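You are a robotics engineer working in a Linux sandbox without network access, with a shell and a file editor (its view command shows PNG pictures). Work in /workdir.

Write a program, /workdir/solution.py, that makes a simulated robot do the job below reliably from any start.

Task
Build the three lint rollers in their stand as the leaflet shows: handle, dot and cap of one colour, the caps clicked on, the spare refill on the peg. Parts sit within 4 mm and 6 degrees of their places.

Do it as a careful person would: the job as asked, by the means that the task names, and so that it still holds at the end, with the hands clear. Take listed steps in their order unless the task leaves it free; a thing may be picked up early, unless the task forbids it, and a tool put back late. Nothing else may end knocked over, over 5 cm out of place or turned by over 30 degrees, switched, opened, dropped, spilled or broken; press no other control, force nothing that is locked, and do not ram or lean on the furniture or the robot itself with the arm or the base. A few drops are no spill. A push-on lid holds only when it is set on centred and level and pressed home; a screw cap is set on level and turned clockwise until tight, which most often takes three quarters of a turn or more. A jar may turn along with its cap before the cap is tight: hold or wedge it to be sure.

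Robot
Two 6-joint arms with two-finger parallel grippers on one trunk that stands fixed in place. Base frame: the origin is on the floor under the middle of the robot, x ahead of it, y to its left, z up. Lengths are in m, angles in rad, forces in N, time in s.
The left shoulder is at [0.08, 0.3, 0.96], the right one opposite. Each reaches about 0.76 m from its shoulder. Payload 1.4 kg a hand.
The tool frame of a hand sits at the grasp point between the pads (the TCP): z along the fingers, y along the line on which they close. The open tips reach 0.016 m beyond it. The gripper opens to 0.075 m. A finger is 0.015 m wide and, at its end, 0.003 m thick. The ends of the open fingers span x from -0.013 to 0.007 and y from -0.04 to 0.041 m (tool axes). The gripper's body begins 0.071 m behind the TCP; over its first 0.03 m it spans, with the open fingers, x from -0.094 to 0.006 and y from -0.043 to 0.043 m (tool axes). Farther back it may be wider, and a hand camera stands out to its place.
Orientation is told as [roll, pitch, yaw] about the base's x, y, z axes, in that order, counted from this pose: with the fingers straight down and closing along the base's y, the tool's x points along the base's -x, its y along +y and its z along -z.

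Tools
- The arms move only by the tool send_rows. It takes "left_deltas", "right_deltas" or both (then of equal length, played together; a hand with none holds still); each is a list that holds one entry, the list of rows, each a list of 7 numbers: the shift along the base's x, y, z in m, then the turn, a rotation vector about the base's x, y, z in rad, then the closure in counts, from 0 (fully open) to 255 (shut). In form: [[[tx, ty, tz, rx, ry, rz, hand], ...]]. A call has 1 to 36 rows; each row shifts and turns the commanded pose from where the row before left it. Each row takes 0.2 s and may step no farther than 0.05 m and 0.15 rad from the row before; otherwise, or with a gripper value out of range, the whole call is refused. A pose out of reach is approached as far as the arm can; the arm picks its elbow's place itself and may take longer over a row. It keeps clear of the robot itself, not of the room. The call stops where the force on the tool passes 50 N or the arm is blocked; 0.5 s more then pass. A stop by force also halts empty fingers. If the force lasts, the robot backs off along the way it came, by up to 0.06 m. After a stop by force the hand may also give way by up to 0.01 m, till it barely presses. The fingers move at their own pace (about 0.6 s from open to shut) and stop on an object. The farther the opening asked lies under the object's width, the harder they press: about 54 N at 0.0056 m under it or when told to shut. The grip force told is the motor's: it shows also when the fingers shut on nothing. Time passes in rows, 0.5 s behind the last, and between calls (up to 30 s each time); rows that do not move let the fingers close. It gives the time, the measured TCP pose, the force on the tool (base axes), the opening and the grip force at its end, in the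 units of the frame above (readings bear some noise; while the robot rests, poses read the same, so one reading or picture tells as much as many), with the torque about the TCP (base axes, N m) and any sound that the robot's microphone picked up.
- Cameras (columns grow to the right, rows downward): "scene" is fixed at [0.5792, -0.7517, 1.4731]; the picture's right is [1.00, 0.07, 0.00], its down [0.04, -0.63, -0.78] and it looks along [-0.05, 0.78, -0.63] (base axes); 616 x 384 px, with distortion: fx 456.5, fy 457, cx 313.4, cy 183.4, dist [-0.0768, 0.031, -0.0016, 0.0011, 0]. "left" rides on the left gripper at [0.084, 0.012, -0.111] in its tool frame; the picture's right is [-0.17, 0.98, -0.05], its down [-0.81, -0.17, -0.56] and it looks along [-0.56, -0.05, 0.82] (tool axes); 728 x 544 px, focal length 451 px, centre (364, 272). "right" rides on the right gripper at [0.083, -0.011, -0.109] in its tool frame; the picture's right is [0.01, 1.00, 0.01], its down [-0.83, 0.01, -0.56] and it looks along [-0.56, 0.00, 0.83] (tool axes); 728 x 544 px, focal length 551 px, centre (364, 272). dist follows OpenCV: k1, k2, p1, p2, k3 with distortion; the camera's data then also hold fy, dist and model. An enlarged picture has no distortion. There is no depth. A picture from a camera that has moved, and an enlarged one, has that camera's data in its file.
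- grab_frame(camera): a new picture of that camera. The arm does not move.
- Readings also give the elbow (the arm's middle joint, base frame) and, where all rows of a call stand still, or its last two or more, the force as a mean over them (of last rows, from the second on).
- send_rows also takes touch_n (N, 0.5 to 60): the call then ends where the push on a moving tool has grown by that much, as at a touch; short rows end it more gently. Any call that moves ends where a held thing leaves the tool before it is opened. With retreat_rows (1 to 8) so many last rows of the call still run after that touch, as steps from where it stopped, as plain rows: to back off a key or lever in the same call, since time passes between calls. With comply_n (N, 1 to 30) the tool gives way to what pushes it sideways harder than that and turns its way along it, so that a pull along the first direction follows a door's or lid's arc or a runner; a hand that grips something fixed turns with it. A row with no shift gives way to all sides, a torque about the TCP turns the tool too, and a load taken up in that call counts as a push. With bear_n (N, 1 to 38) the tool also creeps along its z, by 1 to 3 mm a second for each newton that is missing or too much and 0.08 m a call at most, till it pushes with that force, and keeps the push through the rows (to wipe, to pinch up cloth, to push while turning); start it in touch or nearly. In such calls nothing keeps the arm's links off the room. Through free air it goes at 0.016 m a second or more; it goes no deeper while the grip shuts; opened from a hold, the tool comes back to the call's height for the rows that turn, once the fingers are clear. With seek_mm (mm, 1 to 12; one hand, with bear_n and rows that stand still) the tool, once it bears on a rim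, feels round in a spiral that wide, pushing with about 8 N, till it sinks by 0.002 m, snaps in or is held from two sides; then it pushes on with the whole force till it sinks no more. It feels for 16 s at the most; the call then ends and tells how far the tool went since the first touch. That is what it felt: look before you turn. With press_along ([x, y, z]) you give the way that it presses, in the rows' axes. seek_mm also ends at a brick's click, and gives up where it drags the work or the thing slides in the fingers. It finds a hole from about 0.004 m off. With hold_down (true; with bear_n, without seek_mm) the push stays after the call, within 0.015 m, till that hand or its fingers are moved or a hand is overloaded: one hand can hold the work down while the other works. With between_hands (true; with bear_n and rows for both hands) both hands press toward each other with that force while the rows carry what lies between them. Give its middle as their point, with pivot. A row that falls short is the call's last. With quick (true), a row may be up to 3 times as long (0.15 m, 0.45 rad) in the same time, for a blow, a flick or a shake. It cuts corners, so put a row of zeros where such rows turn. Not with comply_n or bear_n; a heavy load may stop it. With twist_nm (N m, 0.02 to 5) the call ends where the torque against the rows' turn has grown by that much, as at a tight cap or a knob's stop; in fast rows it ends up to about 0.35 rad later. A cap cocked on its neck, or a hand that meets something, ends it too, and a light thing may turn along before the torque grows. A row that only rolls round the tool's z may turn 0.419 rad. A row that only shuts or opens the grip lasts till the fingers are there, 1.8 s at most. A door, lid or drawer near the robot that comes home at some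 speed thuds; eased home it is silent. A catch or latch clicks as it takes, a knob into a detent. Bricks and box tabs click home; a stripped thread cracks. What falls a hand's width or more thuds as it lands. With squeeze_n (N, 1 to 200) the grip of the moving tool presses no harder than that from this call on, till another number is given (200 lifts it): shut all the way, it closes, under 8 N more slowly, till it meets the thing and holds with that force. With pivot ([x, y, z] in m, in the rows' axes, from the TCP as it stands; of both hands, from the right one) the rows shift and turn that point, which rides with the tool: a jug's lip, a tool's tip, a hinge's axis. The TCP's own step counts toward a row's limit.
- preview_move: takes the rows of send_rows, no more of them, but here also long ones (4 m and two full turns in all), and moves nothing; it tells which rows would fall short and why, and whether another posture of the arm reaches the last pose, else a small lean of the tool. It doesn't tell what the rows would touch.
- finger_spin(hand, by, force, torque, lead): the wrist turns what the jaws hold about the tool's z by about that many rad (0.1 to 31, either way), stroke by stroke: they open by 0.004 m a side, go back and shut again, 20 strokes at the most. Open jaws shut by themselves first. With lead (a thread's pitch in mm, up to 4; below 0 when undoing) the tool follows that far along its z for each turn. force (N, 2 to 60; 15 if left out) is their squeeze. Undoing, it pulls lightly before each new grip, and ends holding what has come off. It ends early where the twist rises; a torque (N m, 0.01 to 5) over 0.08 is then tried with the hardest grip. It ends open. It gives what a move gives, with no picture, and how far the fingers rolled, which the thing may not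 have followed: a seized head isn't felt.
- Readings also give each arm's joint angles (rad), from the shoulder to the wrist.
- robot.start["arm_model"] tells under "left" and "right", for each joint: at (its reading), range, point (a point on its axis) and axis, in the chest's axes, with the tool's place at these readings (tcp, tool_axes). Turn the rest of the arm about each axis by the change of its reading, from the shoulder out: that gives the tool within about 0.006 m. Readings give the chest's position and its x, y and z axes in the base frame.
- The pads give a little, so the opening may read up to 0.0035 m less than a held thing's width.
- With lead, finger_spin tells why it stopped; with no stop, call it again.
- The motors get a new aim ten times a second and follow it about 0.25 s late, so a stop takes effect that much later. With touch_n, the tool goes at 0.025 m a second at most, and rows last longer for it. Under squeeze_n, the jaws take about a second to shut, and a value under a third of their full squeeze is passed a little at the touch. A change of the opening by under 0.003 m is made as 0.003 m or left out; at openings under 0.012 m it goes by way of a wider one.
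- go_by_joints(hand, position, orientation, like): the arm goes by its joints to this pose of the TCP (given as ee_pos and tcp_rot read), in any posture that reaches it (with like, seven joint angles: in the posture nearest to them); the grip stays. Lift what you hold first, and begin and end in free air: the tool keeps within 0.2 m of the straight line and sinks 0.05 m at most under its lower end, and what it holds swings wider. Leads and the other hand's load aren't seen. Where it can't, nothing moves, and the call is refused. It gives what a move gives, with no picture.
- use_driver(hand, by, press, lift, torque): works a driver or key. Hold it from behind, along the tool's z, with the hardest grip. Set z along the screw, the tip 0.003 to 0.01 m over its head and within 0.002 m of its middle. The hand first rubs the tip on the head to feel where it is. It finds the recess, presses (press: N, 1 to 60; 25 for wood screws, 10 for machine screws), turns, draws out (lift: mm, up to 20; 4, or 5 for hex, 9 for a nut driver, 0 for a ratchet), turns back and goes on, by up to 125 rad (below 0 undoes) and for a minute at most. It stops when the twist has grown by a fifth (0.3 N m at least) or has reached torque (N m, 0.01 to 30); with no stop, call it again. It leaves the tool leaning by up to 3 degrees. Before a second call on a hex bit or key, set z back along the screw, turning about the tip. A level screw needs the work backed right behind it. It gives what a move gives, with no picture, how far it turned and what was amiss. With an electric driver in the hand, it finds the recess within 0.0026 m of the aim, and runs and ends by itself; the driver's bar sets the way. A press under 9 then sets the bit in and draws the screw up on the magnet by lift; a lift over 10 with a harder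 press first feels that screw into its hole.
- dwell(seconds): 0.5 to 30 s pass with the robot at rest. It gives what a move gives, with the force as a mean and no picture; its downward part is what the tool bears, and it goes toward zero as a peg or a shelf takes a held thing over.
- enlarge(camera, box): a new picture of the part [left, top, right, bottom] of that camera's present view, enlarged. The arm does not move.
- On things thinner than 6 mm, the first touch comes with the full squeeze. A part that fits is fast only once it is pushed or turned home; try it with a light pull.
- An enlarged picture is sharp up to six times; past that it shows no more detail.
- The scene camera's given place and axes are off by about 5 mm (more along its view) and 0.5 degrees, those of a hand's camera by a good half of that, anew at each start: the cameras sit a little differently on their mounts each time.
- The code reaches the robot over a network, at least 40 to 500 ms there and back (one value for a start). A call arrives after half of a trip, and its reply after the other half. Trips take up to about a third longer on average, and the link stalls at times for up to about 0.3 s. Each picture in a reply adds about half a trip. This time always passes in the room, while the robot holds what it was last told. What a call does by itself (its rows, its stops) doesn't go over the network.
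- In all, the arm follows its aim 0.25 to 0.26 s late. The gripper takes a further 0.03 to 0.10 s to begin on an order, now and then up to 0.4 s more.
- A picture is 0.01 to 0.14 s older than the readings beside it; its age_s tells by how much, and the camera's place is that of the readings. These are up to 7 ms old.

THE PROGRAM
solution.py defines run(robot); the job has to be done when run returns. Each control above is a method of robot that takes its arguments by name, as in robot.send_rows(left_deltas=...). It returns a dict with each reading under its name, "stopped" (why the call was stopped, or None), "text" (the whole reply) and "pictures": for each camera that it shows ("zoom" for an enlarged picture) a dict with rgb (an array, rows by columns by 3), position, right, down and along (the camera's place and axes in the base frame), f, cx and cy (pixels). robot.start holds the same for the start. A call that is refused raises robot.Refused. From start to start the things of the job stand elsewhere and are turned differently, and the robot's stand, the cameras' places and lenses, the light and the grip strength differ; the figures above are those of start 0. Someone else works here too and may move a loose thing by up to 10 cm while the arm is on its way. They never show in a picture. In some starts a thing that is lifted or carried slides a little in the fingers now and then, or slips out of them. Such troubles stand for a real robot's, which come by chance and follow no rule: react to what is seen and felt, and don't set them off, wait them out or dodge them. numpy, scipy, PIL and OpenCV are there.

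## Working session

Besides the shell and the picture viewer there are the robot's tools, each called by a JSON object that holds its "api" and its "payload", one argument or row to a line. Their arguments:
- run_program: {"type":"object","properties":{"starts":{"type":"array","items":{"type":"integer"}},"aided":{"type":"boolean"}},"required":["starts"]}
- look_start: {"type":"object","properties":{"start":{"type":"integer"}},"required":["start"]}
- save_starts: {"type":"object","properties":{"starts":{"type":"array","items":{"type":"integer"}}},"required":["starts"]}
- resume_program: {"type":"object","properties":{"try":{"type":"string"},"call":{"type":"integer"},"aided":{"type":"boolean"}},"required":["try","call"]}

Start 0 reads:
t: 0.0
left_ee_pos: [0.3496, 0.2984, 0.9653]
left_tcp_rot: [-0.009, -0.002, 0.0]
left_ft_force: [0.5, -0.1, 0.0]
left_moment: [0.0, -0.01, -0.02]
left_gripper_width: 0.0751
left_grasp_force: 0.1
left_joint angles: [0.0, 0.232, 0.0, 1.623, 1.283, 1.562, -0.002]
left_elbow: [0.141, 0.3002, 1.2169]
right_ee_pos: [0.293, -0.4161, 0.9627]
right_tcp_rot: [-0.012, 0.004, -0.005]
right_ft_force: [0.7, 0.3, 0.8]
right_moment: [-0.04, 0.0, 0.0]
right_gripper_width: 0.0751
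right_grasp_force: 0.1
right_joint angles: [-0.391, 0.108, 0.0, 1.78, 1.251, 1.583, -0.386]
right_elbow: [0.1051, -0.318, 1.2221]
chest position: [0.0, 0.0001, 0.9599]
chest axes: [[1.0, 0.0, 0.0], [0.0, 1.0, 0.0], [0.0, 0.0, 1.0]]
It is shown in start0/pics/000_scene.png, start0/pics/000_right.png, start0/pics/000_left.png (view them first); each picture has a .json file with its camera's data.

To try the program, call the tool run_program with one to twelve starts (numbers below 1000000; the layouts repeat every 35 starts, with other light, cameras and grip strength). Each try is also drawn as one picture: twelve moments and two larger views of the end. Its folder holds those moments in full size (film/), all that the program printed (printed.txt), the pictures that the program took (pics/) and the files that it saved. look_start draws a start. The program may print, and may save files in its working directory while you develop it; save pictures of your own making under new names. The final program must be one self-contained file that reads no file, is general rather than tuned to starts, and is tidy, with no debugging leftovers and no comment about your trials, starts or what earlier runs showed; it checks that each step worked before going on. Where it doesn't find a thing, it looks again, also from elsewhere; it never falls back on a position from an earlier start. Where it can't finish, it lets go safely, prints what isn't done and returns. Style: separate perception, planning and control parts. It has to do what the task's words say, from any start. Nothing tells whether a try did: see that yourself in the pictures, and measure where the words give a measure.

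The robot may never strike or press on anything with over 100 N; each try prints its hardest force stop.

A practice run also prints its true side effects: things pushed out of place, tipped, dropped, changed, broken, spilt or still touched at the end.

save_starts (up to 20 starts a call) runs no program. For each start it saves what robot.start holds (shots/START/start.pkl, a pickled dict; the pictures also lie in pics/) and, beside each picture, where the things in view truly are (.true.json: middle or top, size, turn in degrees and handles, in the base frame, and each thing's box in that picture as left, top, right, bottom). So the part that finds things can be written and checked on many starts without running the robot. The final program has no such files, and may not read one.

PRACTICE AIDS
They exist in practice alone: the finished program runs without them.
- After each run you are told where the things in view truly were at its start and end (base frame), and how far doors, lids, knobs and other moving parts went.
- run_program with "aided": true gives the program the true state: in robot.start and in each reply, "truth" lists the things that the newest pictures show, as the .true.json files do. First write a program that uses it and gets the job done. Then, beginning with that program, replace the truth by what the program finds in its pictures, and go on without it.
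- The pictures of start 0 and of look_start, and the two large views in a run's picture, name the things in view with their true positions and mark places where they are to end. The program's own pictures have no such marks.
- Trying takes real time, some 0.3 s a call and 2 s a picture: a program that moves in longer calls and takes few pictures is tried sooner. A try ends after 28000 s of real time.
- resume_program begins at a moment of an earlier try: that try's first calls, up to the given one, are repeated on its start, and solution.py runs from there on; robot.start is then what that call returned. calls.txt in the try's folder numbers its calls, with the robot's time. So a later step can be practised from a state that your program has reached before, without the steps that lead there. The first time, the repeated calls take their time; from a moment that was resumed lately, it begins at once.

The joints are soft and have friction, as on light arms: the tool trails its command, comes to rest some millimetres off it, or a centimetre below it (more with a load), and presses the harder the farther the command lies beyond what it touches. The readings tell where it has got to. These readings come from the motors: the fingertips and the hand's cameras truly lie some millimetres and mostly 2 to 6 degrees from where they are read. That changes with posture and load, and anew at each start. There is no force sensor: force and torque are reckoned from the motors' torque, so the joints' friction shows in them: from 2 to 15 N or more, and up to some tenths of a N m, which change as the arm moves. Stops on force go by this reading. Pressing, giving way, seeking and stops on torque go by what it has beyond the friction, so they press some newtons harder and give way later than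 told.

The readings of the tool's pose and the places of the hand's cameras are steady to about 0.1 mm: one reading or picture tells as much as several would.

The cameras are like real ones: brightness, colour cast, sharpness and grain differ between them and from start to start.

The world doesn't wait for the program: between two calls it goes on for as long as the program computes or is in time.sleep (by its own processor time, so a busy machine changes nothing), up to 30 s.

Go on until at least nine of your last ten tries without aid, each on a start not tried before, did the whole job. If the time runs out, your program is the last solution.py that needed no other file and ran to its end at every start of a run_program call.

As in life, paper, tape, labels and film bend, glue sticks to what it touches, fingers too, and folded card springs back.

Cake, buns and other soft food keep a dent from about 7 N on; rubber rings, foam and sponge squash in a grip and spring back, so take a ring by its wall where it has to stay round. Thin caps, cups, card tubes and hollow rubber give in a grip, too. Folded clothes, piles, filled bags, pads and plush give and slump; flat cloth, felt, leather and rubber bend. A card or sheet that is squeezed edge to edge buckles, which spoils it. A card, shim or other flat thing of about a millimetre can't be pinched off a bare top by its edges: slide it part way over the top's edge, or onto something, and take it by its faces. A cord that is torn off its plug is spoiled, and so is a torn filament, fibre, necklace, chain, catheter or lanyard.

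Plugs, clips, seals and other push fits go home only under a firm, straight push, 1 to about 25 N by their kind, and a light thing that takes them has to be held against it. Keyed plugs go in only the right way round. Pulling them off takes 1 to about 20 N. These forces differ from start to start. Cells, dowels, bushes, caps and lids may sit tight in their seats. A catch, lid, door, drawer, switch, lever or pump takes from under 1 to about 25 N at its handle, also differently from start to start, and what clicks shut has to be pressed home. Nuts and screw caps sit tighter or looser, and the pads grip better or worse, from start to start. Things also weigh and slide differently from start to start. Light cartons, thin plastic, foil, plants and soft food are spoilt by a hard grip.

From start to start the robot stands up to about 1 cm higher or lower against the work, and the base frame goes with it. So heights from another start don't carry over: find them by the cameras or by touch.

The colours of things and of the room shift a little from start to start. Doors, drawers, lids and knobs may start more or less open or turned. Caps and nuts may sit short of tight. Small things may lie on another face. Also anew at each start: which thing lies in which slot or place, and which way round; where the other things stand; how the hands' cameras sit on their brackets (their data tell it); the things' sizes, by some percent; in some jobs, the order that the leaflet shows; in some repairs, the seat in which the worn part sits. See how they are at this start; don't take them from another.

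```bash
cd /workdir && ls -laR . | head -50 && cat start0/pics/*.json; nproc; python3 -c "import cv2, scipy, numpy; print(cv2.__version__, scipy.__version__, numpy.__version__)"
```

```text
.:
total 16
drwxr-xr-x  4 agent agent 4096 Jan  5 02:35 .
drwxr-xr-x 22 root  root  4096 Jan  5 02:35 ..
drwxr-xr-x  2 agent agent 4096 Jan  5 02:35 pics
drwxr-xr-x  3 agent agent 4096 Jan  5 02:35 start0

./pics:
total 8
drwxr-xr-x 2 agent agent 4096 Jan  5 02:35 .
drwxr-xr-x 4 agent agent 4096 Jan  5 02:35 ..

./start0:
total 12
drwxr-xr-x 3 agent agent 4096 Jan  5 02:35 .
drwxr-xr-x 4 agent agent 4096 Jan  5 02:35 ..
drwxr-xr-x 2 agent agent 4096 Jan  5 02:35 pics

./start0/pics:
total 1300
drwxr-xr-x 2 agent agent   4096 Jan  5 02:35 .
drwxr-xr-x 3 agent agent   4096 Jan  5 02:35 ..
-rw-r--r-- 1 agent agent    195 Jan  1  1970 000_left.json
-rw-r--r-- 1 agent agent 471036 Jan  1  1970 000_left.png
-rw-r--r-- 1 agent agent    200 Jan  1  1970 000_right.json
-rw-r--r-- 1 agent agent 461588 Jan  1  1970 000_right.png
-rw-r--r-- 1 agent agent    276 Jan  1  1970 000_scene.json
-rw-r--r-- 1 agent agent 376225 Jan  1  1970 000_scene.png
{"position": [0.266, 0.3114, 1.076], "right": [0.1725, 0.984, 0.0441], "down": [0.8077, -0.1669, 0.5655], "along": [0.5638, -0.0619, -0.8236], "f": 450.8, "cx": 364.0, "cy": 272.0, "age_s": 0.05}{"position": [0.2121, -0.425, 1.0721], "right": [-0.0006, 0.9998, -0.0215], "down": [0.8299, 0.0125, 0.5578], "along": [0.5579, -0.0176, -0.8297], "f": 550.9, "cx": 364.0, "cy": 272.0, "age_s": 0.023}{"position": [0.5792, -0.7517, 1.4731], "right": [0.9977, 0.0675, 0.0], "down": [0.0424, -0.6273, -0.7776], "along": [-0.0525, 0.7758, -0.6287], "f": 456.5, "cx": 313.4, "cy": 183.4, "fy": 457.0, "dist": [-0.0768, 0.031, -0.0016, 0.0011, 0], "model": "radial", "age_s":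 0.066}2
4.12.0 1.16.1 2.3.5
```

View /workdir/start0/pics/000_scene.png

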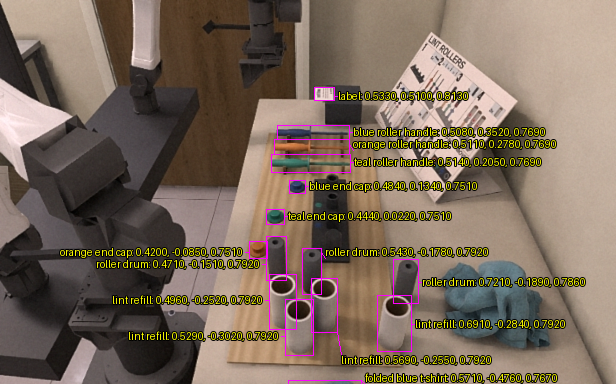

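View /workdir/start0/pics/000_right.png

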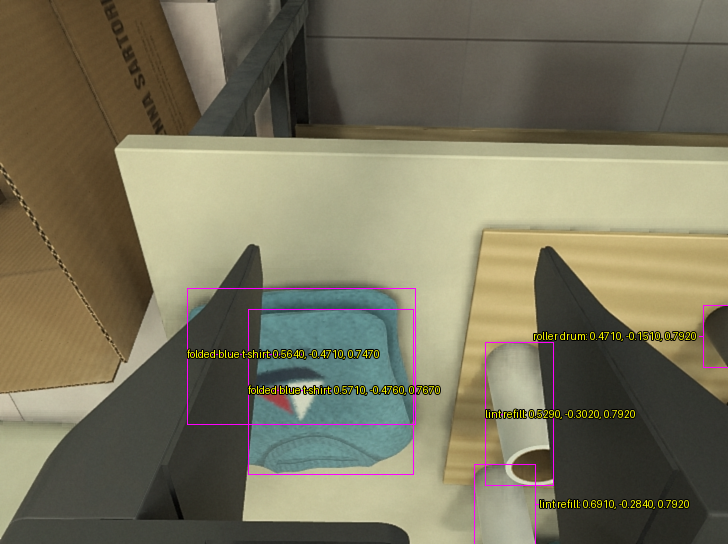

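View /workdir/start0/pics/000_left.png

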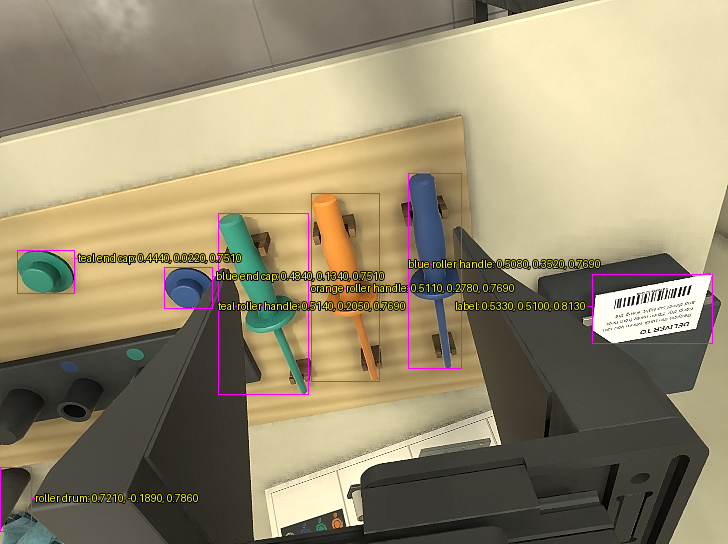

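{"api": "save_starts", "payload": {
  "starts": [0,1,2,3,4,5,6,7,8,9,10,11,12,13,14,15,16,17,18,19]
}}

```text
shots/0: start.pkl, pics/000_scene.true.json, pics/000_right.true.json, pics/000_left.true.json
shots/1: start.pkl, pics/000_scene.true.json, pics/000_right.true.json, pics/000_left.true.json
shots/2: start.pkl, pics/000_scene.true.json, pics/000_right.true.json, pics/000_left.true.json
shots/3: start.pkl, pics/000_scene.true.json, pics/000_right.true.json, pics/000_left.true.json
shots/4: start.pkl, pics/000_scene.true.json, pics/000_right.true.json, pics/000_left.true.json
shots/5: start.pkl, pics/000_scene.true.json, pics/000_right.true.json, pics/000_left.true.json
shots/6: start.pkl, pics/000_scene.true.json, pics/000_right.true.json, pics/000_left.true.json
shots/7: start.pkl, pics/000_scene.true.json, pics/000_right.true.json, pics/000_left.true.json
shots/8: start.pkl, pics/000_scene.true.json, pics/000_right.true.json, pics/000_left.true.json
shots/9: start.pkl, pics/000_scene.true.json, pics/000_right.true.json, pics/000_left.true.json
shots/10: start.pkl, pics/000_scene.true.json, pics/000_right.true.json, pics/000_left.true.json
shots/11: start.pkl, pics/000_scene.true.json, pics/000_right.true.json, pics/000_left.true.json
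shots/12: start.pkl, pics/000_scene.true.json, pics/000_right.true.json, pics/000_left.true.json
shots/13: start.pkl, pics/000_scene.true.json, pics/000_right.true.json, pics/000_left.true.json
shots/14: start.pkl, pics/000_scene.true.json, pics/000_right.true.json, pics/000_left.true.json
shots/15: start.pkl, pics/000_scene.true.json, pics/000_right.true.json, pics/000_left.true.json
shots/16: start.pkl, pics/000_scene.true.json, pics/000_right.true.json, pics/000_left.true.json
shots/17: start.pkl, pics/000_scene.true.json, pics/000_right.true.json, pics/000_left.true.json
shots/18: start.pkl, pics/000_scene.true.json, pics/000_right.true.json, pics/000_left.true.json
shots/19: start.pkl, pics/000_scene.true.json, pics/000_right.true.json, pics/000_left.true.json
```

```bash
cd /workdir && cat > solution.py <<'EOF'
import numpy as np, json, pickle
from PIL import Image
def run(robot):
    s = robot.start
    print({k:(v if k not in('pictures',) else list(v)) for k,v in s.items()})
    for i,box in enumerate([[370,20,530,210],[400,30,500,110],[380,80,480,160],[420,70,520,150],[400,130,500,210],[290,160,380,280],[260,110,370,200],[240,220,360,360]]):
        r = robot.enlarge(camera='scene', box=box)
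        print(r['text'])
        Image.fromarray(r['pictures']['zoom']['rgb']).save(f'z{i}.png')
EOF
```

```text
(no output)
```

{"api": "run_program", "payload": {
  "starts": [0],
  "aided": true
}}

```text
start 0: the program ran to its end; ended at 5 s after 8 calls; force stops 0; side effects: none; picture: runs/002_start0/film.png
truly, at the start (base frame, m): orange roller handle middle [0.511, 0.278, 0.769], turned -88.0 degrees; roller drum middle [0.471, -0.151, 0.792], turned 138.0 degrees; lint refill middle [0.496, -0.252, 0.792], turned -40.0 degrees; teal roller handle middle [0.514, 0.205, 0.769], turned -88.0 degrees; roller drum middle [0.543, -0.178, 0.792], turned -132.0 degrees; lint refill middle [0.529, -0.302, 0.792], turned 165.0 degrees; blue roller handle middle [0.508, 0.352, 0.769], turned -88.0 degrees; roller drum middle [0.721, -0.189, 0.786], turned 168.0 degrees; lint refill middle [0.569, -0.255, 0.792], turned -124.0 degrees; lint refill middle [0.691, -0.284, 0.792], turned 43.0 degrees; orange end cap middle [0.42, -0.085, 0.751], turned -150.0 degrees; teal end cap middle [0.444, 0.022, 0.751], turned 123.0 degrees; blue end cap middle [0.484, 0.134, 0.751], turned 90.0 degrees; label middle [0.533, 0.51, 0.813], turned -88.0 degrees; folded blue t-shirt middle [0.571, -0.476, 0.767]; folded blue t-shirt middle [0.564, -0.471, 0.747]
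truly, at the end (base frame, m): orange roller handle middle [0.511, 0.278, 0.769], turned -88.0 degrees; roller drum middle [0.471, -0.151, 0.792], turned 138.0 degrees; lint refill middle [0.496, -0.252, 0.792], turned -40.0 degrees; teal roller handle middle [0.514, 0.205, 0.769], turned -88.0 degrees; roller drum middle [0.543, -0.178, 0.792], turned -132.0 degrees; lint refill middle [0.529, -0.302, 0.792], turned 165.0 degrees; blue roller handle middle [0.508, 0.352, 0.769], turned -88.0 degrees; roller drum middle [0.721, -0.189, 0.786], turned 168.0 degrees; lint refill middle [0.569, -0.255, 0.792], turned -124.0 degrees; lint refill middle [0.691, -0.284, 0.792], turned 43.0 degrees; orange end cap middle [0.42, -0.085, 0.751], turned -150.0 degrees; teal end cap middle [0.444, 0.022, 0.751], turned 123.0 degrees; blue end cap middle [0.484, 0.134, 0.751], turned 90.0 degrees; label middle [0.533, 0.51, 0.813], turned -88.0 degrees; folded blue t-shirt middle [0.571, -0.476, 0.767]; folded blue t-shirt middle [0.564, -0.471, 0.747]
'yaw': 90.0, 'tilt': 0, 'foot_top_z': [0.743, 0.759]}, {'name': 'label', 'centre': [0.533, 0.51, 0.813], 'size': [0.085, 0.056, 0.0], 'yaw': -88.0, 'tilt': 0, 'foot_top_z': [0.813, 0.813]}, {'name': 'folded blue t-shirt', 'centre': [0.571, -0.476, 0.767], 'corners': [[0.488, -0.56, 0.764], [0.662, -0.545, 0.773], [0.656, -0.401, 0.772], [0.46, -0.434, 0.767]], 'top_z': 0.777}, {'name': 'folded blue t-shirt', 'centre': [0.564, -0.471, 0.747], 'corners': [[0.477, -0.552, 0.745], [0.651, -0.544, 0.738], [0.652, -0.401, 0.753], [0.455, -0.425, 0.748]], 'top_z': 0.757}], 'pictures': ['scene', 'right', 'left'], 'arm_model': {'left': {'at': [-0.00035, 0.23283, 0.0, 1.62333, 1.28299, 1.56242, -0.00105], 'range': [[-2.58309, 3.01942], [-1.53589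, 2.05949], [0.0, 0.0], [0.03491, 3.05433], [-1.53589, 1.53589], [0.03491, 3.10669], [-2.05949, 2.05949]], 'point': [[0.06, 0.3, -0.0409], [0.08, 0.3, 0.0], [0.08, 0.3, 0.0], [0.1409, 0.3, 0.2569], [0.3929, 0.3001, 0.2455], [0.4326, 0.3001, 0.1716], [0.3932, 0.2998, 0.1362]], 'axis': [[0.0, 0.0, -1.0], [-0.0003, 1.0, 0.0], [0.0, 0.0, 0.0], [-0.0003, 1.0, 0.0], [-0.0003, 1.0, 0.0], [1.0, 0.0003, 0.0025], [-0.0025, 0.0084, 1.0]], 'slides': [False, False, False, False, False, False, False], 'tcp': [0.3495, 0.2987, 0.0051], 'tool_axes': [[-1.0, 0.0008, -0.0025], [0.0008, 1.0, -0.0084], [0.0025, -0.0084, -1.0]]}, 'right': {'at': [-0.39078, 0.10804, 0.0, 1.78076, 1.2507, 1.58336, -0.38554], 'range': [[-2.58309, 3.01942], [-1.53589, 2.05949], [0.0, 0.0], [0.03491, 3.05433], [-1.53589, 1.53589], [0.03491, 3.10669], [-2.05949, 2.05949]], 'point': [[0.06, -0.3, -0.0409], [0.0785, -0.3076, 0.0], [0.0785, -0.3076, 0.0], [0.1048, -0.3184, 0.2625], [0.3374, -0.4143, 0.2428], [0.374, -0.4294, 0.1689], [0.3374, -0.4148, 0.1335]], 'axis': [[0.0, 0.0, 1.0], [0.381, 0.9246, 0.0], [0.0, 0.0, 0.0], [0.381, 0.9246, 0.0], [0.381, 0.9246, 0.0], [-0.9246, 0.381, -0.0021], [-0.0029, -0.0124, -0.9999]], 'slides': [False, False, False, False, False, False, False], 'tcp': [0.293, -0.4162, 0.0027], 'tool_axes': [[-1.0, 0.0053, 0.0028], [0.0052, 0.9999, -0.0124], [-0.0029, -0.0124, -0.9999]]}}}
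1.99 times; it has an f, cx and cy of its own
4.68 times; it has an f, cx and cy of its own
4.75 times; it has an f, cx and cy of its own
4.72 times; it has an f, cx and cy of its own
4.76 times; it has an f, cx and cy of its own
3.20 times; it has an f, cx and cy of its own
4.27 times; it has an f, cx and cy of its own
2.70 times; it has an f, cx and cy of its own
```

```bash
cd /workdir && ls -R runs | head -60; cat runs/002_start0/printed.txt | head -c 7000; echo; cat shots/0/pics/000_scene.true.json; cat runs/002_start0/calls.txt
```

```text
runs:
002_start0

runs/002_start0:
calls.txt
film
film.png
pics
printed.txt
solution.py
z0.png
z1.png
z2.png
z3.png
z4.png
z5.png
z6.png
z7.png

runs/002_start0/film:
00_0s.png
01_0s.png
02_0s.png
03_0s.png
04_0s.png
05_0s.png
06_5s.png
07_5s.png
08_5s.png
09_5s.png
10_5s.png
11_5s.png

runs/002_start0/pics:
000_left.json
000_left.png
000_right.json
000_right.png
000_scene.json
000_scene.png
001_zoom.json
001_zoom.png
002_zoom.json
002_zoom.png
003_zoom.json
003_zoom.png
004_zoom.json
004_zoom.png
005_zoom.json
005_zoom.png
006_zoom.json
006_zoom.png
007_zoom.json
007_zoom.png
008_zoom.json
008_zoom.png
{'stopped': None, 'text': 't: 0.0\nleft_ee_pos: [0.3496, 0.2984, 0.9653]\nleft_tcp_rot: [-0.009, -0.002, 0.0]\nleft_ft_force: [0.5, -0.1, 0.0]\nleft_moment: [0.0, -0.01, -0.02]\nleft_gripper_width: 0.0751\nleft_grasp_force: 0.1\nleft_joint angles: [0.0, 0.232, 0.0, 1.623, 1.283, 1.562, -0.002]\nleft_elbow: [0.141, 0.3002, 1.2169]\nright_ee_pos: [0.293, -0.4161, 0.9627]\nright_tcp_rot: [-0.012, 0.004, -0.005]\nright_ft_force: [0.7, 0.3, 0.8]\nright_moment: [-0.04, 0.0, 0.0]\nright_gripper_width: 0.0751\nright_grasp_force: 0.1\nright_joint angles: [-0.391, 0.108, 0.0, 1.78, 1.251, 1.583, -0.386]\nright_elbow: [0.1051, -0.318, 1.2221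]\nchest position: [0.0, 0.0001, 0.9599]\nchest axes: [[1.0, 0.0, 0.0], [0.0, 1.0, 0.0], [0.0, 0.0, 1.0]]', 't': 0.0, 'left_ee_pos': [0.3496, 0.2984, 0.9653], 'left_tcp_rot': [-0.009, -0.002, 0.0], 'left_ft_force': [0.5, -0.1, 0.0], 'left_moment': [0.0, -0.01, -0.02], 'left_gripper_width': 0.0751, 'left_grasp_force': 0.1, 'left_joint angles': [0.0, 0.232, 0.0, 1.623, 1.283, 1.562, -0.002], 'left_elbow': [0.141, 0.3002, 1.2169], 'right_ee_pos': [0.293, -0.4161, 0.9627], 'right_tcp_rot': [-0.012, 0.004, -0.005], 'right_ft_force': [0.7, 0.3, 0.8], 'right_moment': [-0.04, 0.0, 0.0], 'right_gripper_width': 0.0751, 'right_grasp_force': 0.1, 'right_joint angles': [-0.391, 0.108, 0.0, 1.78, 1.251, 1.583, -0.386], 'right_elbow': [0.1051, -0.318, 1.2221], 'chest position': [0.0, 0.0001, 0.9599], 'chest axes': [[1.0, 0.0, 0.0], [0.0, 1.0, 0.0], [0.0, 0.0, 1.0]], 'truth': [{'name': 'orange roller handle', 'centre': [0.511, 0.278, 0.769], 'size': [0.046, 0.046, 0.204], 'yaw': -88.0, 'tilt': 90, 'foot_top_z': [0.745, 0.792]}, {'name': 'roller drum', 'centre': [0.471, -0.151, 0.792], 'size': [0.036, 0.034, 0.098], 'yaw': 138.0, 'tilt': 0, 'foot_top_z': [0.743, 0.841]}, {'name': 'lint refill', 'centre': [0.496, -0.252, 0.792], 'size': [0.046, 0.045, 0.098], 'yaw': -40.0, 'tilt': 0, 'foot_top_z': [0.743, 0.841]}, {'name': 'teal roller handle', 'centre': [0.514, 0.205, 0.769], 'size': [0.046, 0.046, 0.204], 'yaw': -88.0, 'tilt': 90, 'foot_top_z': [0.745, 0.792]}, {'name': 'roller drum', 'centre': [0.543, -0.178, 0.792], 'size': [0.036, 0.034, 0.098], 'yaw': -132.0, 'tilt': 0, 'foot_top_z': [0.743, 0.841]}, {'name': 'lint refill', 'centre': [0.529, -0.302, 0.792], 'size': [0.046, 0.045, 0.098], 'yaw': 165.0, 'tilt': 0, 'foot_top_z': [0.743, 0.841]}, {'name': 'blue roller handle', 'centre':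 [0.508, 0.352, 0.769], 'size': [0.046, 0.046, 0.204], 'yaw': -88.0, 'tilt': 90, 'foot_top_z': [0.745, 0.792]}, {'name': 'roller drum', 'centre': [0.721, -0.189, 0.786], 'size': [0.036, 0.034, 0.098], 'yaw': 168.0, 'tilt': 0, 'foot_top_z': [0.738, 0.835]}, {'name': 'lint refill', 'centre': [0.569, -0.255, 0.792], 'size': [0.046, 0.045, 0.098], 'yaw': -124.0, 'tilt': 0, 'foot_top_z': [0.743, 0.841]}, {'name': 'lint refill', 'centre': [0.691, -0.284, 0.792], 'size': [0.046, 0.045, 0.098], 'yaw': 43.0, 'tilt': 0, 'foot_top_z': [0.743, 0.841]}, {'name': 'orange end cap', 'centre': [0.42, -0.085, 0.751], 'size': [0.043, 0.041, 0.016], 'yaw': -150.0, 'tilt': 0, 'foot_top_z': [0.743, 0.759]}, {'name': 'teal end cap', 'centre': [0.444, 0.022, 0.751], 'size': [0.043, 0.041, 0.016], 'yaw': 123.0, 'tilt': 0, 'foot_top_z': [0.743, 0.759]}, {'name': 'blue end cap', 'centre': [0.484, 0.134, 0.751], 'size': [0.043, 0.041, 0.016], 'yaw': 90.0, 'tilt': 0, 'foot_top_z': [0.743, 0.759]}, {'name': 'label', 'centre': [0.533, 0.51, 0.813], 'size': [0.085, 0.056, 0.0], 'yaw': -88.0, 'tilt': 0, 'foot_top_z': [0.813, 0.813]}, {'name': 'folded blue t-shirt', 'centre': [0.571, -0.476, 0.767], 'corners': [[0.488, -0.56, 0.764], [0.662, -0.545, 0.773], [0.656, -0.401, 0.772], [0.46, -0.434, 0.767]], 'top_z': 0.777}, {'name': 'folded blue t-shirt', 'centre': [0.564, -0.471, 0.747], 'corners': [[0.477, -0.552, 0.745], [0.651, -0.544, 0.738], [0.652, -0.401, 0.753], [0.455, -0.425, 0.748]], 'top_z': 0.757}], 'pictures': ['scene', 'right', 'left'], 'arm_model': {'left': {'at': [-0.00035, 0.23283, 0.0, 1.62333, 1.28299, 1.56242, -0.00105], 'range': [[-2.58309, 3.01942], [-1.53589, 2.05949], [0.0, 0.0], [0.03491, 3.05433], [-1.53589, 1.53589], [0.03491, 3.10669], [-2.05949, 2.05949]], 'point': [[0.06, 0.3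, -0.0409], [0.08, 0.3, 0.0], [0.08, 0.3, 0.0], [0.1409, 0.3, 0.2569], [0.3929, 0.3001, 0.2455], [0.4326, 0.3001, 0.1716], [0.3932, 0.2998, 0.1362]], 'axis': [[0.0, 0.0, -1.0], [-0.0003, 1.0, 0.0], [0.0, 0.0, 0.0], [-0.0003, 1.0, 0.0], [-0.0003, 1.0, 0.0], [1.0, 0.0003, 0.0025], [-0.0025, 0.0084, 1.0]], 'slides': [False, False, False, False, False, False, False], 'tcp': [0.3495, 0.2987, 0.0051], 'tool_axes': [[-1.0, 0.0008, -0.0025], [0.0008, 1.0, -0.0084], [0.0025, -0.0084, -1.0]]}, 'right': {'at': [-0.39078, 0.10804, 0.0, 1.78076, 1.2507, 1.58336, -0.38554], 'range': [[-2.58309, 3.01942], [-1.53589, 2.05949], [0.0, 0.0], [0.03491, 3.05433], [-1.53589, 1.53589], [0.03491, 3.10669], [-2.05949, 2.05949]], 'point': [[0.06, -0.3, -0.0409], [0.0785, -0.3076, 0.0], [0.0785, -0.3076, 0.0], [0.1048, -0.3184, 0.2625], [0.3374, -0.4143, 0.2428], [0.374, -0.4294, 0.1689], [0.3374, -0.4148, 0.1335]], 'axis': [[0.0, 0.0, 1.0], [0.381, 0.9246, 0.0], [0.0, 0.0, 0.0], [0.381, 0.9246, 0.0], [0.381, 0.9246, 0.0], [-0.9246, 0.381, -0.0021], [-0.0029, -0.0124, -0.9999]], 'slides': [False, False, False, False, False, False, False], 'tcp': [0.293, -0.4162, 0.0027], 'tool_axes': [[-1.0, 0.0053, 0.0028], [0.0052, 0.9999, -0.0124], [-0.0029, -0.0124, -0.9999]]}}}
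1.99 times; it has an f, cx and cy of its own
4.68 times; it has an f, cx and cy of its own
4.75 times; it has an f, cx and cy of its own
4.72 times; it has an f, cx and cy of its own
4.76 times; it has an f, cx and cy of its own
3.20 times; it has an f, cx and cy of its own
4.27 times; it has an f, cx and cy of its own
2.70 times; it has an f, cx and cy of its own

{"time_s": 0.0, "things": [{"name": "orange roller handle", "centre": [0.511, 0.278, 0.769], "size": [0.046, 0.046, 0.204], "yaw": -88.0, "tilt": 90, "foot_top_z": [0.745, 0.792], "box": [274, 139, 349, 154]}, {"name": "roller drum", "centre": [0.471, -0.151, 0.792], "size": [0.036, 0.034, 0.098], "yaw": 138.0, "tilt": 0, "foot_top_z": [0.743, 0.841], "box": [266, 236, 286, 280]}, {"name": "lint refill", "centre": [0.496, -0.252, 0.792], "size": [0.046, 0.045, 0.098], "yaw": -40.0, "tilt": 0, "foot_top_z": [0.743, 0.841], "box": [269, 274, 296, 329]}, {"name": "teal roller handle", "centre": [0.514, 0.205, 0.769], "size": [0.046, 0.046, 0.204], "yaw": -88.0, "tilt": 90, "foot_top_z": [0.745, 0.792], "box": [271, 154, 350, 172]}, {"name": "roller drum", "centre": [0.543, -0.178, 0.792], "size": [0.036, 0.034, 0.098], "yaw": -132.0, "tilt": 0, "foot_top_z": [0.743, 0.841], "box": [302, 248, 321, 294]}, {"name": "lint refill", "centre": [0.529, -0.302, 0.792], "size": [0.046, 0.045, 0.098], "yaw": 165.0, "tilt": 0, "foot_top_z": [0.743, 0.841], "box": [285, 299, 313, 355]}, {"name": "blue roller handle", "centre": [0.508, 0.352, 0.769], "size": [0.046, 0.046, 0.204], "yaw": -88.0, "tilt": 90, "foot_top_z": [0.745, 0.792], "box": [277, 125, 349, 139]}, {"name": "roller drum", "centre": [0.721, -0.189, 0.786], "size": [0.036, 0.034, 0.098], "yaw": 168.0, "tilt": 0, "foot_top_z": [0.738, 0.835], "box": [393, 259, 418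, 303]}, {"name": "lint refill", "centre": [0.569, -0.255, 0.792], "size": [0.046, 0.045, 0.098], "yaw": -124.0, "tilt": 0, "foot_top_z": [0.743, 0.841], "box": [311, 278, 337, 332]}, {"name": "lint refill", "centre": [0.691, -0.284, 0.792], "size": [0.046, 0.045, 0.098], "yaw": 43.0, "tilt": 0, "foot_top_z": [0.743, 0.841], "box": [377, 295, 411, 351]}, {"name": "orange end cap", "centre": [0.42, -0.085, 0.751], "size": [0.043, 0.041, 0.016], "yaw": -150.0, "tilt": 0, "foot_top_z": [0.743, 0.759], "box": [249, 241, 267, 258]}, {"name": "teal end cap", "centre": [0.444, 0.022, 0.751], "size": [0.043, 0.041, 0.016], "yaw": 123.0, "tilt": 0, "foot_top_z": [0.743, 0.759], "box": [266, 209, 284, 224]}, {"name": "blue end cap", "centre": [0.484, 0.134, 0.751], "size": [0.043, 0.041, 0.016], "yaw": 90.0, "tilt": 0, "foot_top_z": [0.743, 0.759], "box": [289, 180, 305, 193]}, {"name": "label", "centre": [0.533, 0.51, 0.813], "size": [0.085, 0.056, 0.0], "yaw": -88.0, "tilt": 0, "foot_top_z": [0.813, 0.813], "box": [314, 87, 334, 100]}, {"name": "folded blue t-shirt", "centre": [0.571, -0.476, 0.767], "corners": [[0.488, -0.56, 0.764], [0.662, -0.545, 0.773], [0.656, -0.401, 0.772], [0.46, -0.434, 0.767]], "top_z": 0.777, "box": [288, 380, 361, 391]}, {"name": "folded blue t-shirt", "centre": [0.564, -0.471, 0.747], "corners": [[0.477, -0.552, 0.745], [0.651, -0.544, 0.738], [0.652, -0.401, 0.753], [0.455, -0.425, 0.748]], "top_z": 0.757}]}1 0.2 s enlarge
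2 0.8 s enlarge
3 1.4 s enlarge
4 2.1 s enlarge
5 2.6 s enlarge
6 3.2 s enlarge
7 3.9 s enlarge
8 4.4 s enlarge
```

View /workdir/runs/002_start0/film.png

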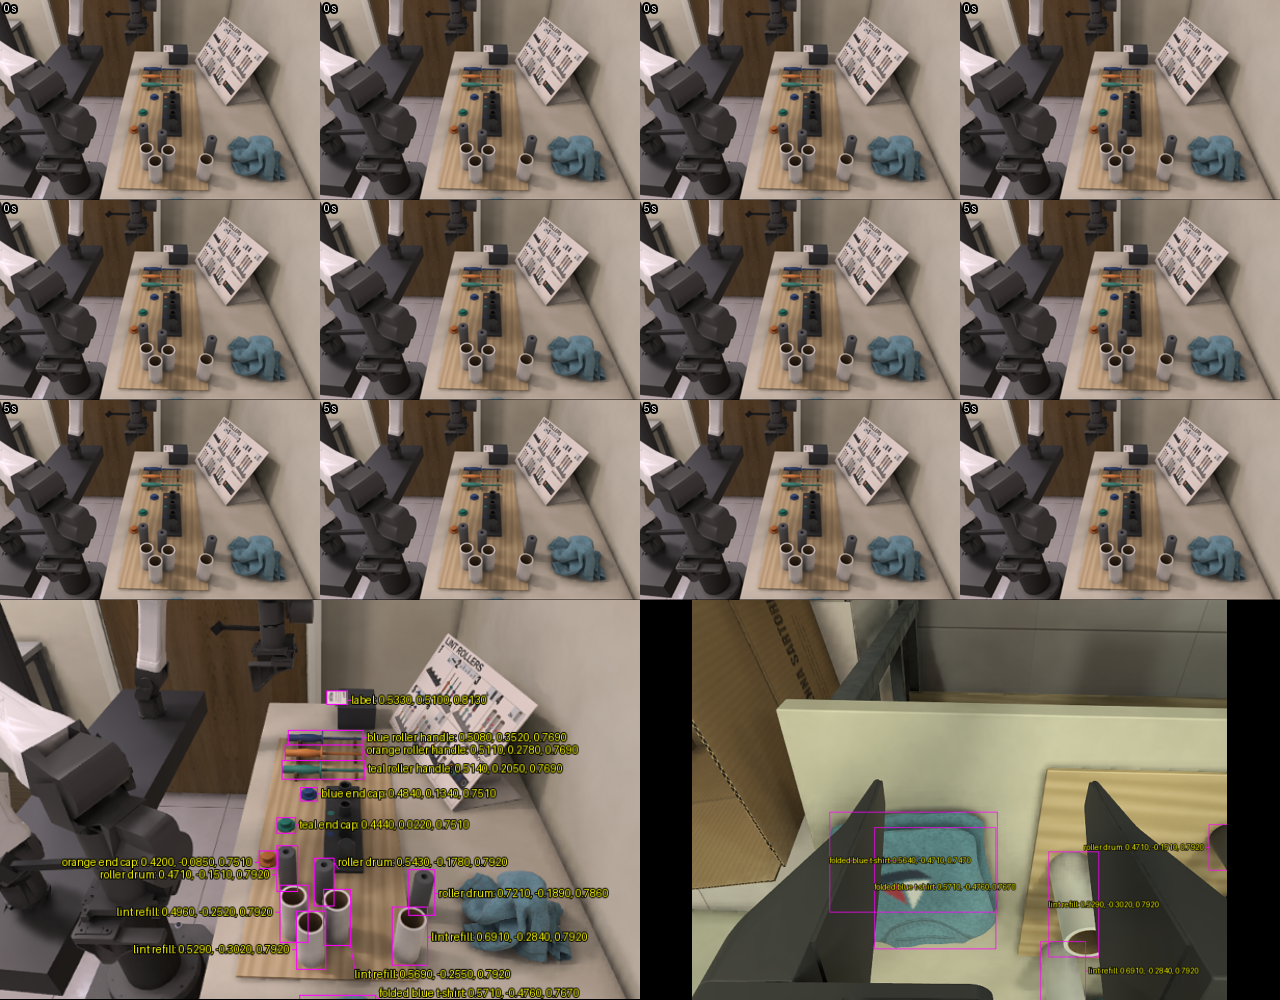

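```bash
cd /workdir/runs/002_start0 && python3 -c "
from PIL import Image
ims=[Image.open(f'z{i}.png') for i in range(8)]
print([i.size for i in ims])
def mont(l,n):
    W=sum(i.size[0] for i in l);H=max(i.size[1] for i in l)
    o=Image.new('RGB',(W,H));x=0
    for i in l:o.paste(i,(x,0));x+=i.size[0]
    o.save(n)
mont(ims[:3],'/tmp/a.png');mont(ims[5:],'/tmp/b.png')
"; cat pics/001_zoom.json
```

```text
[(616, 385), (616, 385), (616, 385), (616, 385), (616, 385), (616, 385), (616, 385), (616, 385)]
{"position": [0.5792, -0.7517, 1.4731], "right": [0.9977, 0.0675, 0.0], "down": [0.0424, -0.6273, -0.7776], "along": [-0.0525, 0.7758, -0.6287], "f": 907.2, "cx": 31.7, "cy": 330.9, "age_s": 0.045}
```

View /tmp/a.png

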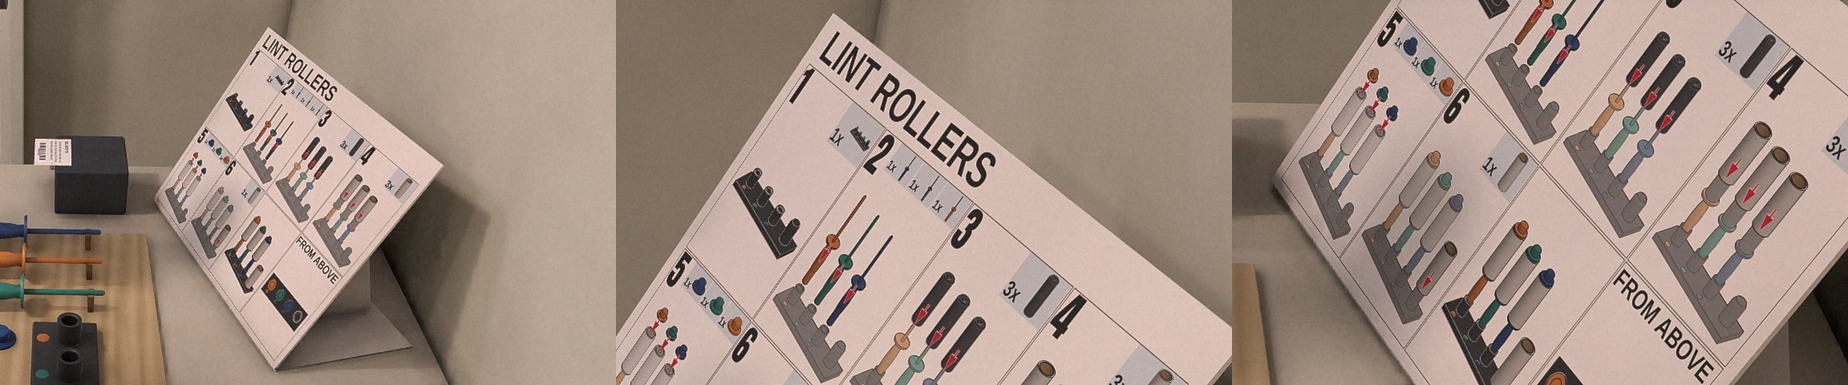

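View /tmp/b.png

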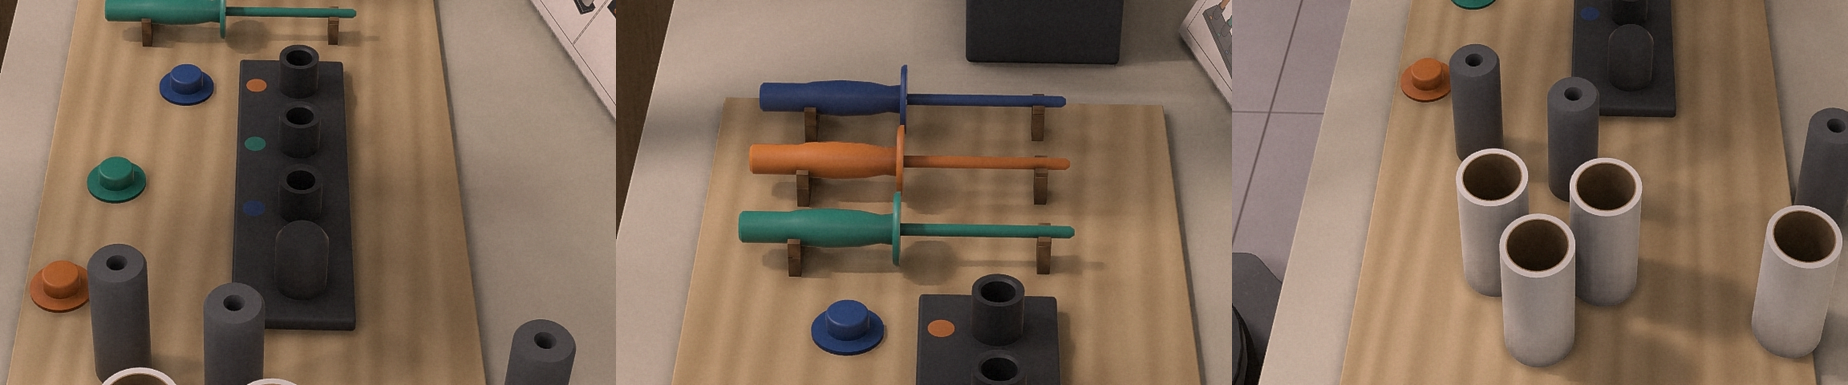

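```bash
cd /workdir && ls shots/1 shots/1/pics; cat > /tmp/mont.py <<'EOF'
import sys
from PIL import Image
def mont(files,out,cols,scale=1.0):
    ims=[Image.open(f).convert('RGB') if isinstance(f,str) else Image.fromarray(f) for f in files]
    if scale!=1: ims=[i.resize((int(i.size[0]*scale),int(i.size[1]*scale)),Image.LANCZOS) for i in ims]
    w=max(i.size[0] for i in ims);h=max(i.size[1] for i in ims)
    rows=(len(ims)+cols-1)//cols
    o=Image.new('RGB',(w*cols,h*rows))
    for k,i in enumerate(ims):o.paste(i,((k%cols)*w,(k//cols)*h))
    o.save(out)
if __name__=='__main__':
    mont(sys.argv[4:],sys.argv[1],int(sys.argv[2]),float(sys.argv[3]))
EOF
mkdir -p dev; cp /tmp/mont.py dev/
python3 - <<'EOF'
import pickle,sys,json,glob
sys.path.insert(0,'dev')
from mont import mont
import numpy as np
S=[pickle.load(open(f'shots/{i}/start.pkl','rb')) for i in range(20)]
mont([s['pictures']['scene']['rgb'] for s in S[1:10]],'/tmp/a.png',3)
mont([s['pictures']['scene']['rgb'] for s in S[10:19]],'/tmp/b.png',3)
for i,s in enumerate(S):
    p=s['pictures']
    print(i,s['left_ee_pos'],s['right_ee_pos'],s['left_tcp_rot'],s['right_tcp_rot'],p['scene']['position'],p['scene']['along'],[ (p[c]['f'],p[c]['rgb'].shape[:2]) for c in p])
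print({k:v for k,v in S[0]['pictures']['scene'].items() if k!='rgb'})
EOF
```

```text
shots/1:
pics
start.pkl

shots/1/pics:
000_left.json
000_left.png
000_left.true.json
000_right.json
000_right.png
000_right.true.json
000_scene.json
000_scene.png
000_scene.true.json
0 [0.3496, 0.2984, 0.9653] [0.293, -0.4161, 0.9627] [-0.009, -0.002, 0.0] [-0.012, 0.004, -0.005] [ 0.5792 -0.7517  1.4731] [-0.0525  0.7758 -0.6287] [(456.5, (384, 616)), (550.9, (544, 728)), (450.8, (544, 728))]
1 [0.2701, 0.0488, 0.9644] [0.3351, -0.2082, 0.9885] [-0.002, -0.01, -0.005] [0.009, 0.0, -0.002] [ 0.0474 -0.8636  1.3709] [ 0.4616  0.6867 -0.5616] [(446.9, (384, 616)), (488.0, (544, 728)), (446.9, (544, 728))]
2 [0.3031, 0.1391, 0.9596] [0.2643, -0.463, 0.9954] [-0.009, 0.004, -0.002] [-0.009, -0.002, -0.005] [0.013  0.7053 1.096 ] [ 0.5496 -0.7773 -0.3062] [(493.2, (384, 616)), (451.8, (544, 728)), (552.1, (544, 728))]
3 [0.3655, 0.2427, 0.9636] [0.2943, -0.4103, 0.9648] [0.014, 0.0, -0.002] [-0.011, 0.007, -0.004] [0.4197 0.6118 1.6888] [ 0.2325 -0.4888 -0.8409] [(350.2, (384, 616)), (471.3, (544, 728)), (530.9, (544, 728))]
4 [0.3077, 0.126, 0.9607] [0.2567, -0.4703, 0.9587] [-0.009, 0.002, -0.004] [-0.014, 0.005, -0.007] [0.3251 0.7116 1.8616] [ 0.202  -0.6106 -0.7658] [(493.2, (384, 616)), (539.6, (544, 728)), (533.5, (544, 728))]
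5 [0.3046, 0.1332, 0.9716] [0.3301, -0.216, 0.9714] [-0.006, 0.004, -0.005] [0.011, -0.002, -0.002] [0.3817 0.6726 1.4482] [ 0.1635 -0.7807 -0.6032] [(426.3, (384, 616)), (495.3, (544, 728)), (495.6, (544, 728))]
6 [0.3357, 0.2108, 0.9679] [0.2894, -0.4261, 0.9663] [0.007, -0.005, 0.001] [-0.012, 0.011, -0.005] [ 1.4000e-03 -2.6730e-01  2.0961e+00] [ 0.3891  0.2311 -0.8917] [(513.3, (384, 616)), (447.7, (544, 728)), (519.5, (544, 728))]
7 [0.3091, 0.1232, 0.9659] [0.2636, -0.4649, 0.9626] [-0.01, -0.002, -0.005] [-0.012, 0.005, -0.004] [ 0.2788 -0.6659  1.6038] [ 0.2359  0.6087 -0.7575] [(438.5, (384, 616)), (541.1, (544, 728)), (547.4, (544, 728))]
8 [0.3473, 0.1914, 0.9706] [0.2886, -0.4226, 0.9669] [0.0, -0.012, -0.005] [-0.012, 0.003, -0.005] [-0.4781  0.7082  2.1034] [ 0.5222 -0.424  -0.7399] [(488.3, (384, 616)), (513.6, (544, 728)), (529.4, (544, 728))]
9 [0.3102, 0.1215, 0.9732] [0.2693, -0.4508, 0.9702] [-0.012, -0.003, -0.005] [-0.007, 0.014, -0.004] [0.3019 0.1192 1.831 ] [ 0.1679 -0.1271 -0.9776] [(371.6, (384, 616)), (516.1, (544, 728)), (555.3, (544, 728))]
10 [0.2918, 0.1652, 0.9741] [0.267, -0.4627, 0.9734] [0.005, -0.003, 0.0] [-0.01, -0.004, -0.007] [ 0.317  -0.7278  1.5866] [ 0.2408  0.6185 -0.748 ] [(394.0, (384, 616)), (558.2, (544, 728)), (475.7, (544, 728))]
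11 [0.3165, 0.2385, 0.9691] [0.2928, -0.4218, 0.997] [0.007, -0.005, 0.0] [-0.017, -0.003, -0.005] [ 0.1233 -0.1658  1.8204] [ 0.2978  0.175  -0.9384] [(438.7, (384, 616)), (527.2, (544, 728)), (441.1, (544, 728))]
12 [0.2488, 0.1086, 1.0263] [0.2604, -0.4713, 0.9982] [-0.002, 0.011, -0.007] [-0.017, 0.002, -0.002] [0.264  0.5921 1.4102] [ 0.3316 -0.7186 -0.6113] [(393.5, (384, 616)), (498.2, (544, 728)), (449.2, (544, 728))]
13 [0.2961, 0.1534, 0.9936] [0.2768, -0.4456, 1.0154] [-0.009, 0.003, 0.0] [-0.012, -0.004, -0.003] [0.4238 0.6829 1.501 ] [ 0.1049 -0.73   -0.6754] [(405.3, (384, 616)), (532.5, (544, 728)), (466.9, (544, 728))]
14 [0.3031, 0.1422, 0.9579] [0.2545, -0.0994, 1.0187] [0.005, -0.007, -0.003] [0.008, -0.007, 0.004] [-0.0065 -0.7008  1.4025] [ 0.5098  0.6179 -0.5986] [(482.6, (384, 616)), (460.7, (544, 728)), (526.4, (544, 728))]
15 [0.2973, 0.1512, 1.0064] [0.2837, -0.4318, 1.0022] [-0.009, 0.004, 0.0] [-0.014, 0.006, 0.0] [0.4001 0.8656 1.4174] [ 0.1195 -0.8004 -0.5874] [(425.7, (384, 616)), (481.4, (544, 728)), (549.9, (544, 728))]
16 [0.2992, 0.1391, 0.9638] [0.2523, -0.4791, 1.0228] [0.002, 0.016, -0.007] [-0.012, -0.004, -0.004] [0.4895 0.6754 1.4617] [ 0.0999 -0.7688 -0.6316] [(424.4, (384, 616)), (469.3, (544, 728)), (513.1, (544, 728))]
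17 [0.3077, 0.1266, 0.9695] [0.272, -0.4558, 0.967] [-0.011, 0.002, -0.003] [-0.009, 0.0, -0.002] [0.3823 0.4394 1.6727] [ 0.22   -0.4839 -0.847 ] [(345.2, (384, 616)), (447.3, (544, 728)), (489.6, (544, 728))]
18 [0.2961, 0.1476, 0.9625] [0.2852, -0.433, 0.9609] [0.002, 0.019, -0.002] [0.004, 0.002, -0.003] [0.2057 0.73   1.4337] [ 0.3032 -0.7175 -0.6271] [(488.0, (384, 616)), (550.9, (544, 728)), (467.2, (544, 728))]
19 [0.3488, 0.1874, 0.9607] [0.2614, -0.4696, 0.959] [0.007, -0.005, -0.002] [-0.007, 0.008, -0.003] [ 0.2812 -0.028   1.7883] [ 0.162  -0.0905 -0.9826] [(385.1, (384, 616)), (535.8, (544, 728)), (469.9, (544, 728))]
{'position': array([ 0.5792, -0.7517,  1.4731]), 'right': array([0.9977, 0.0675, 0.    ]), 'down': array([ 0.0424, -0.6273, -0.7776]), 'along': array([-0.0525,  0.7758, -0.6287]), 'f': 456.5, 'cx': 313.4, 'cy': 183.4, 'fy': 457.0, 'dist': array([-0.0768,  0.031 , -0.0016,  0.0011,  0.    ]), 'model': 'radial', 'age_s': 0.066}
```

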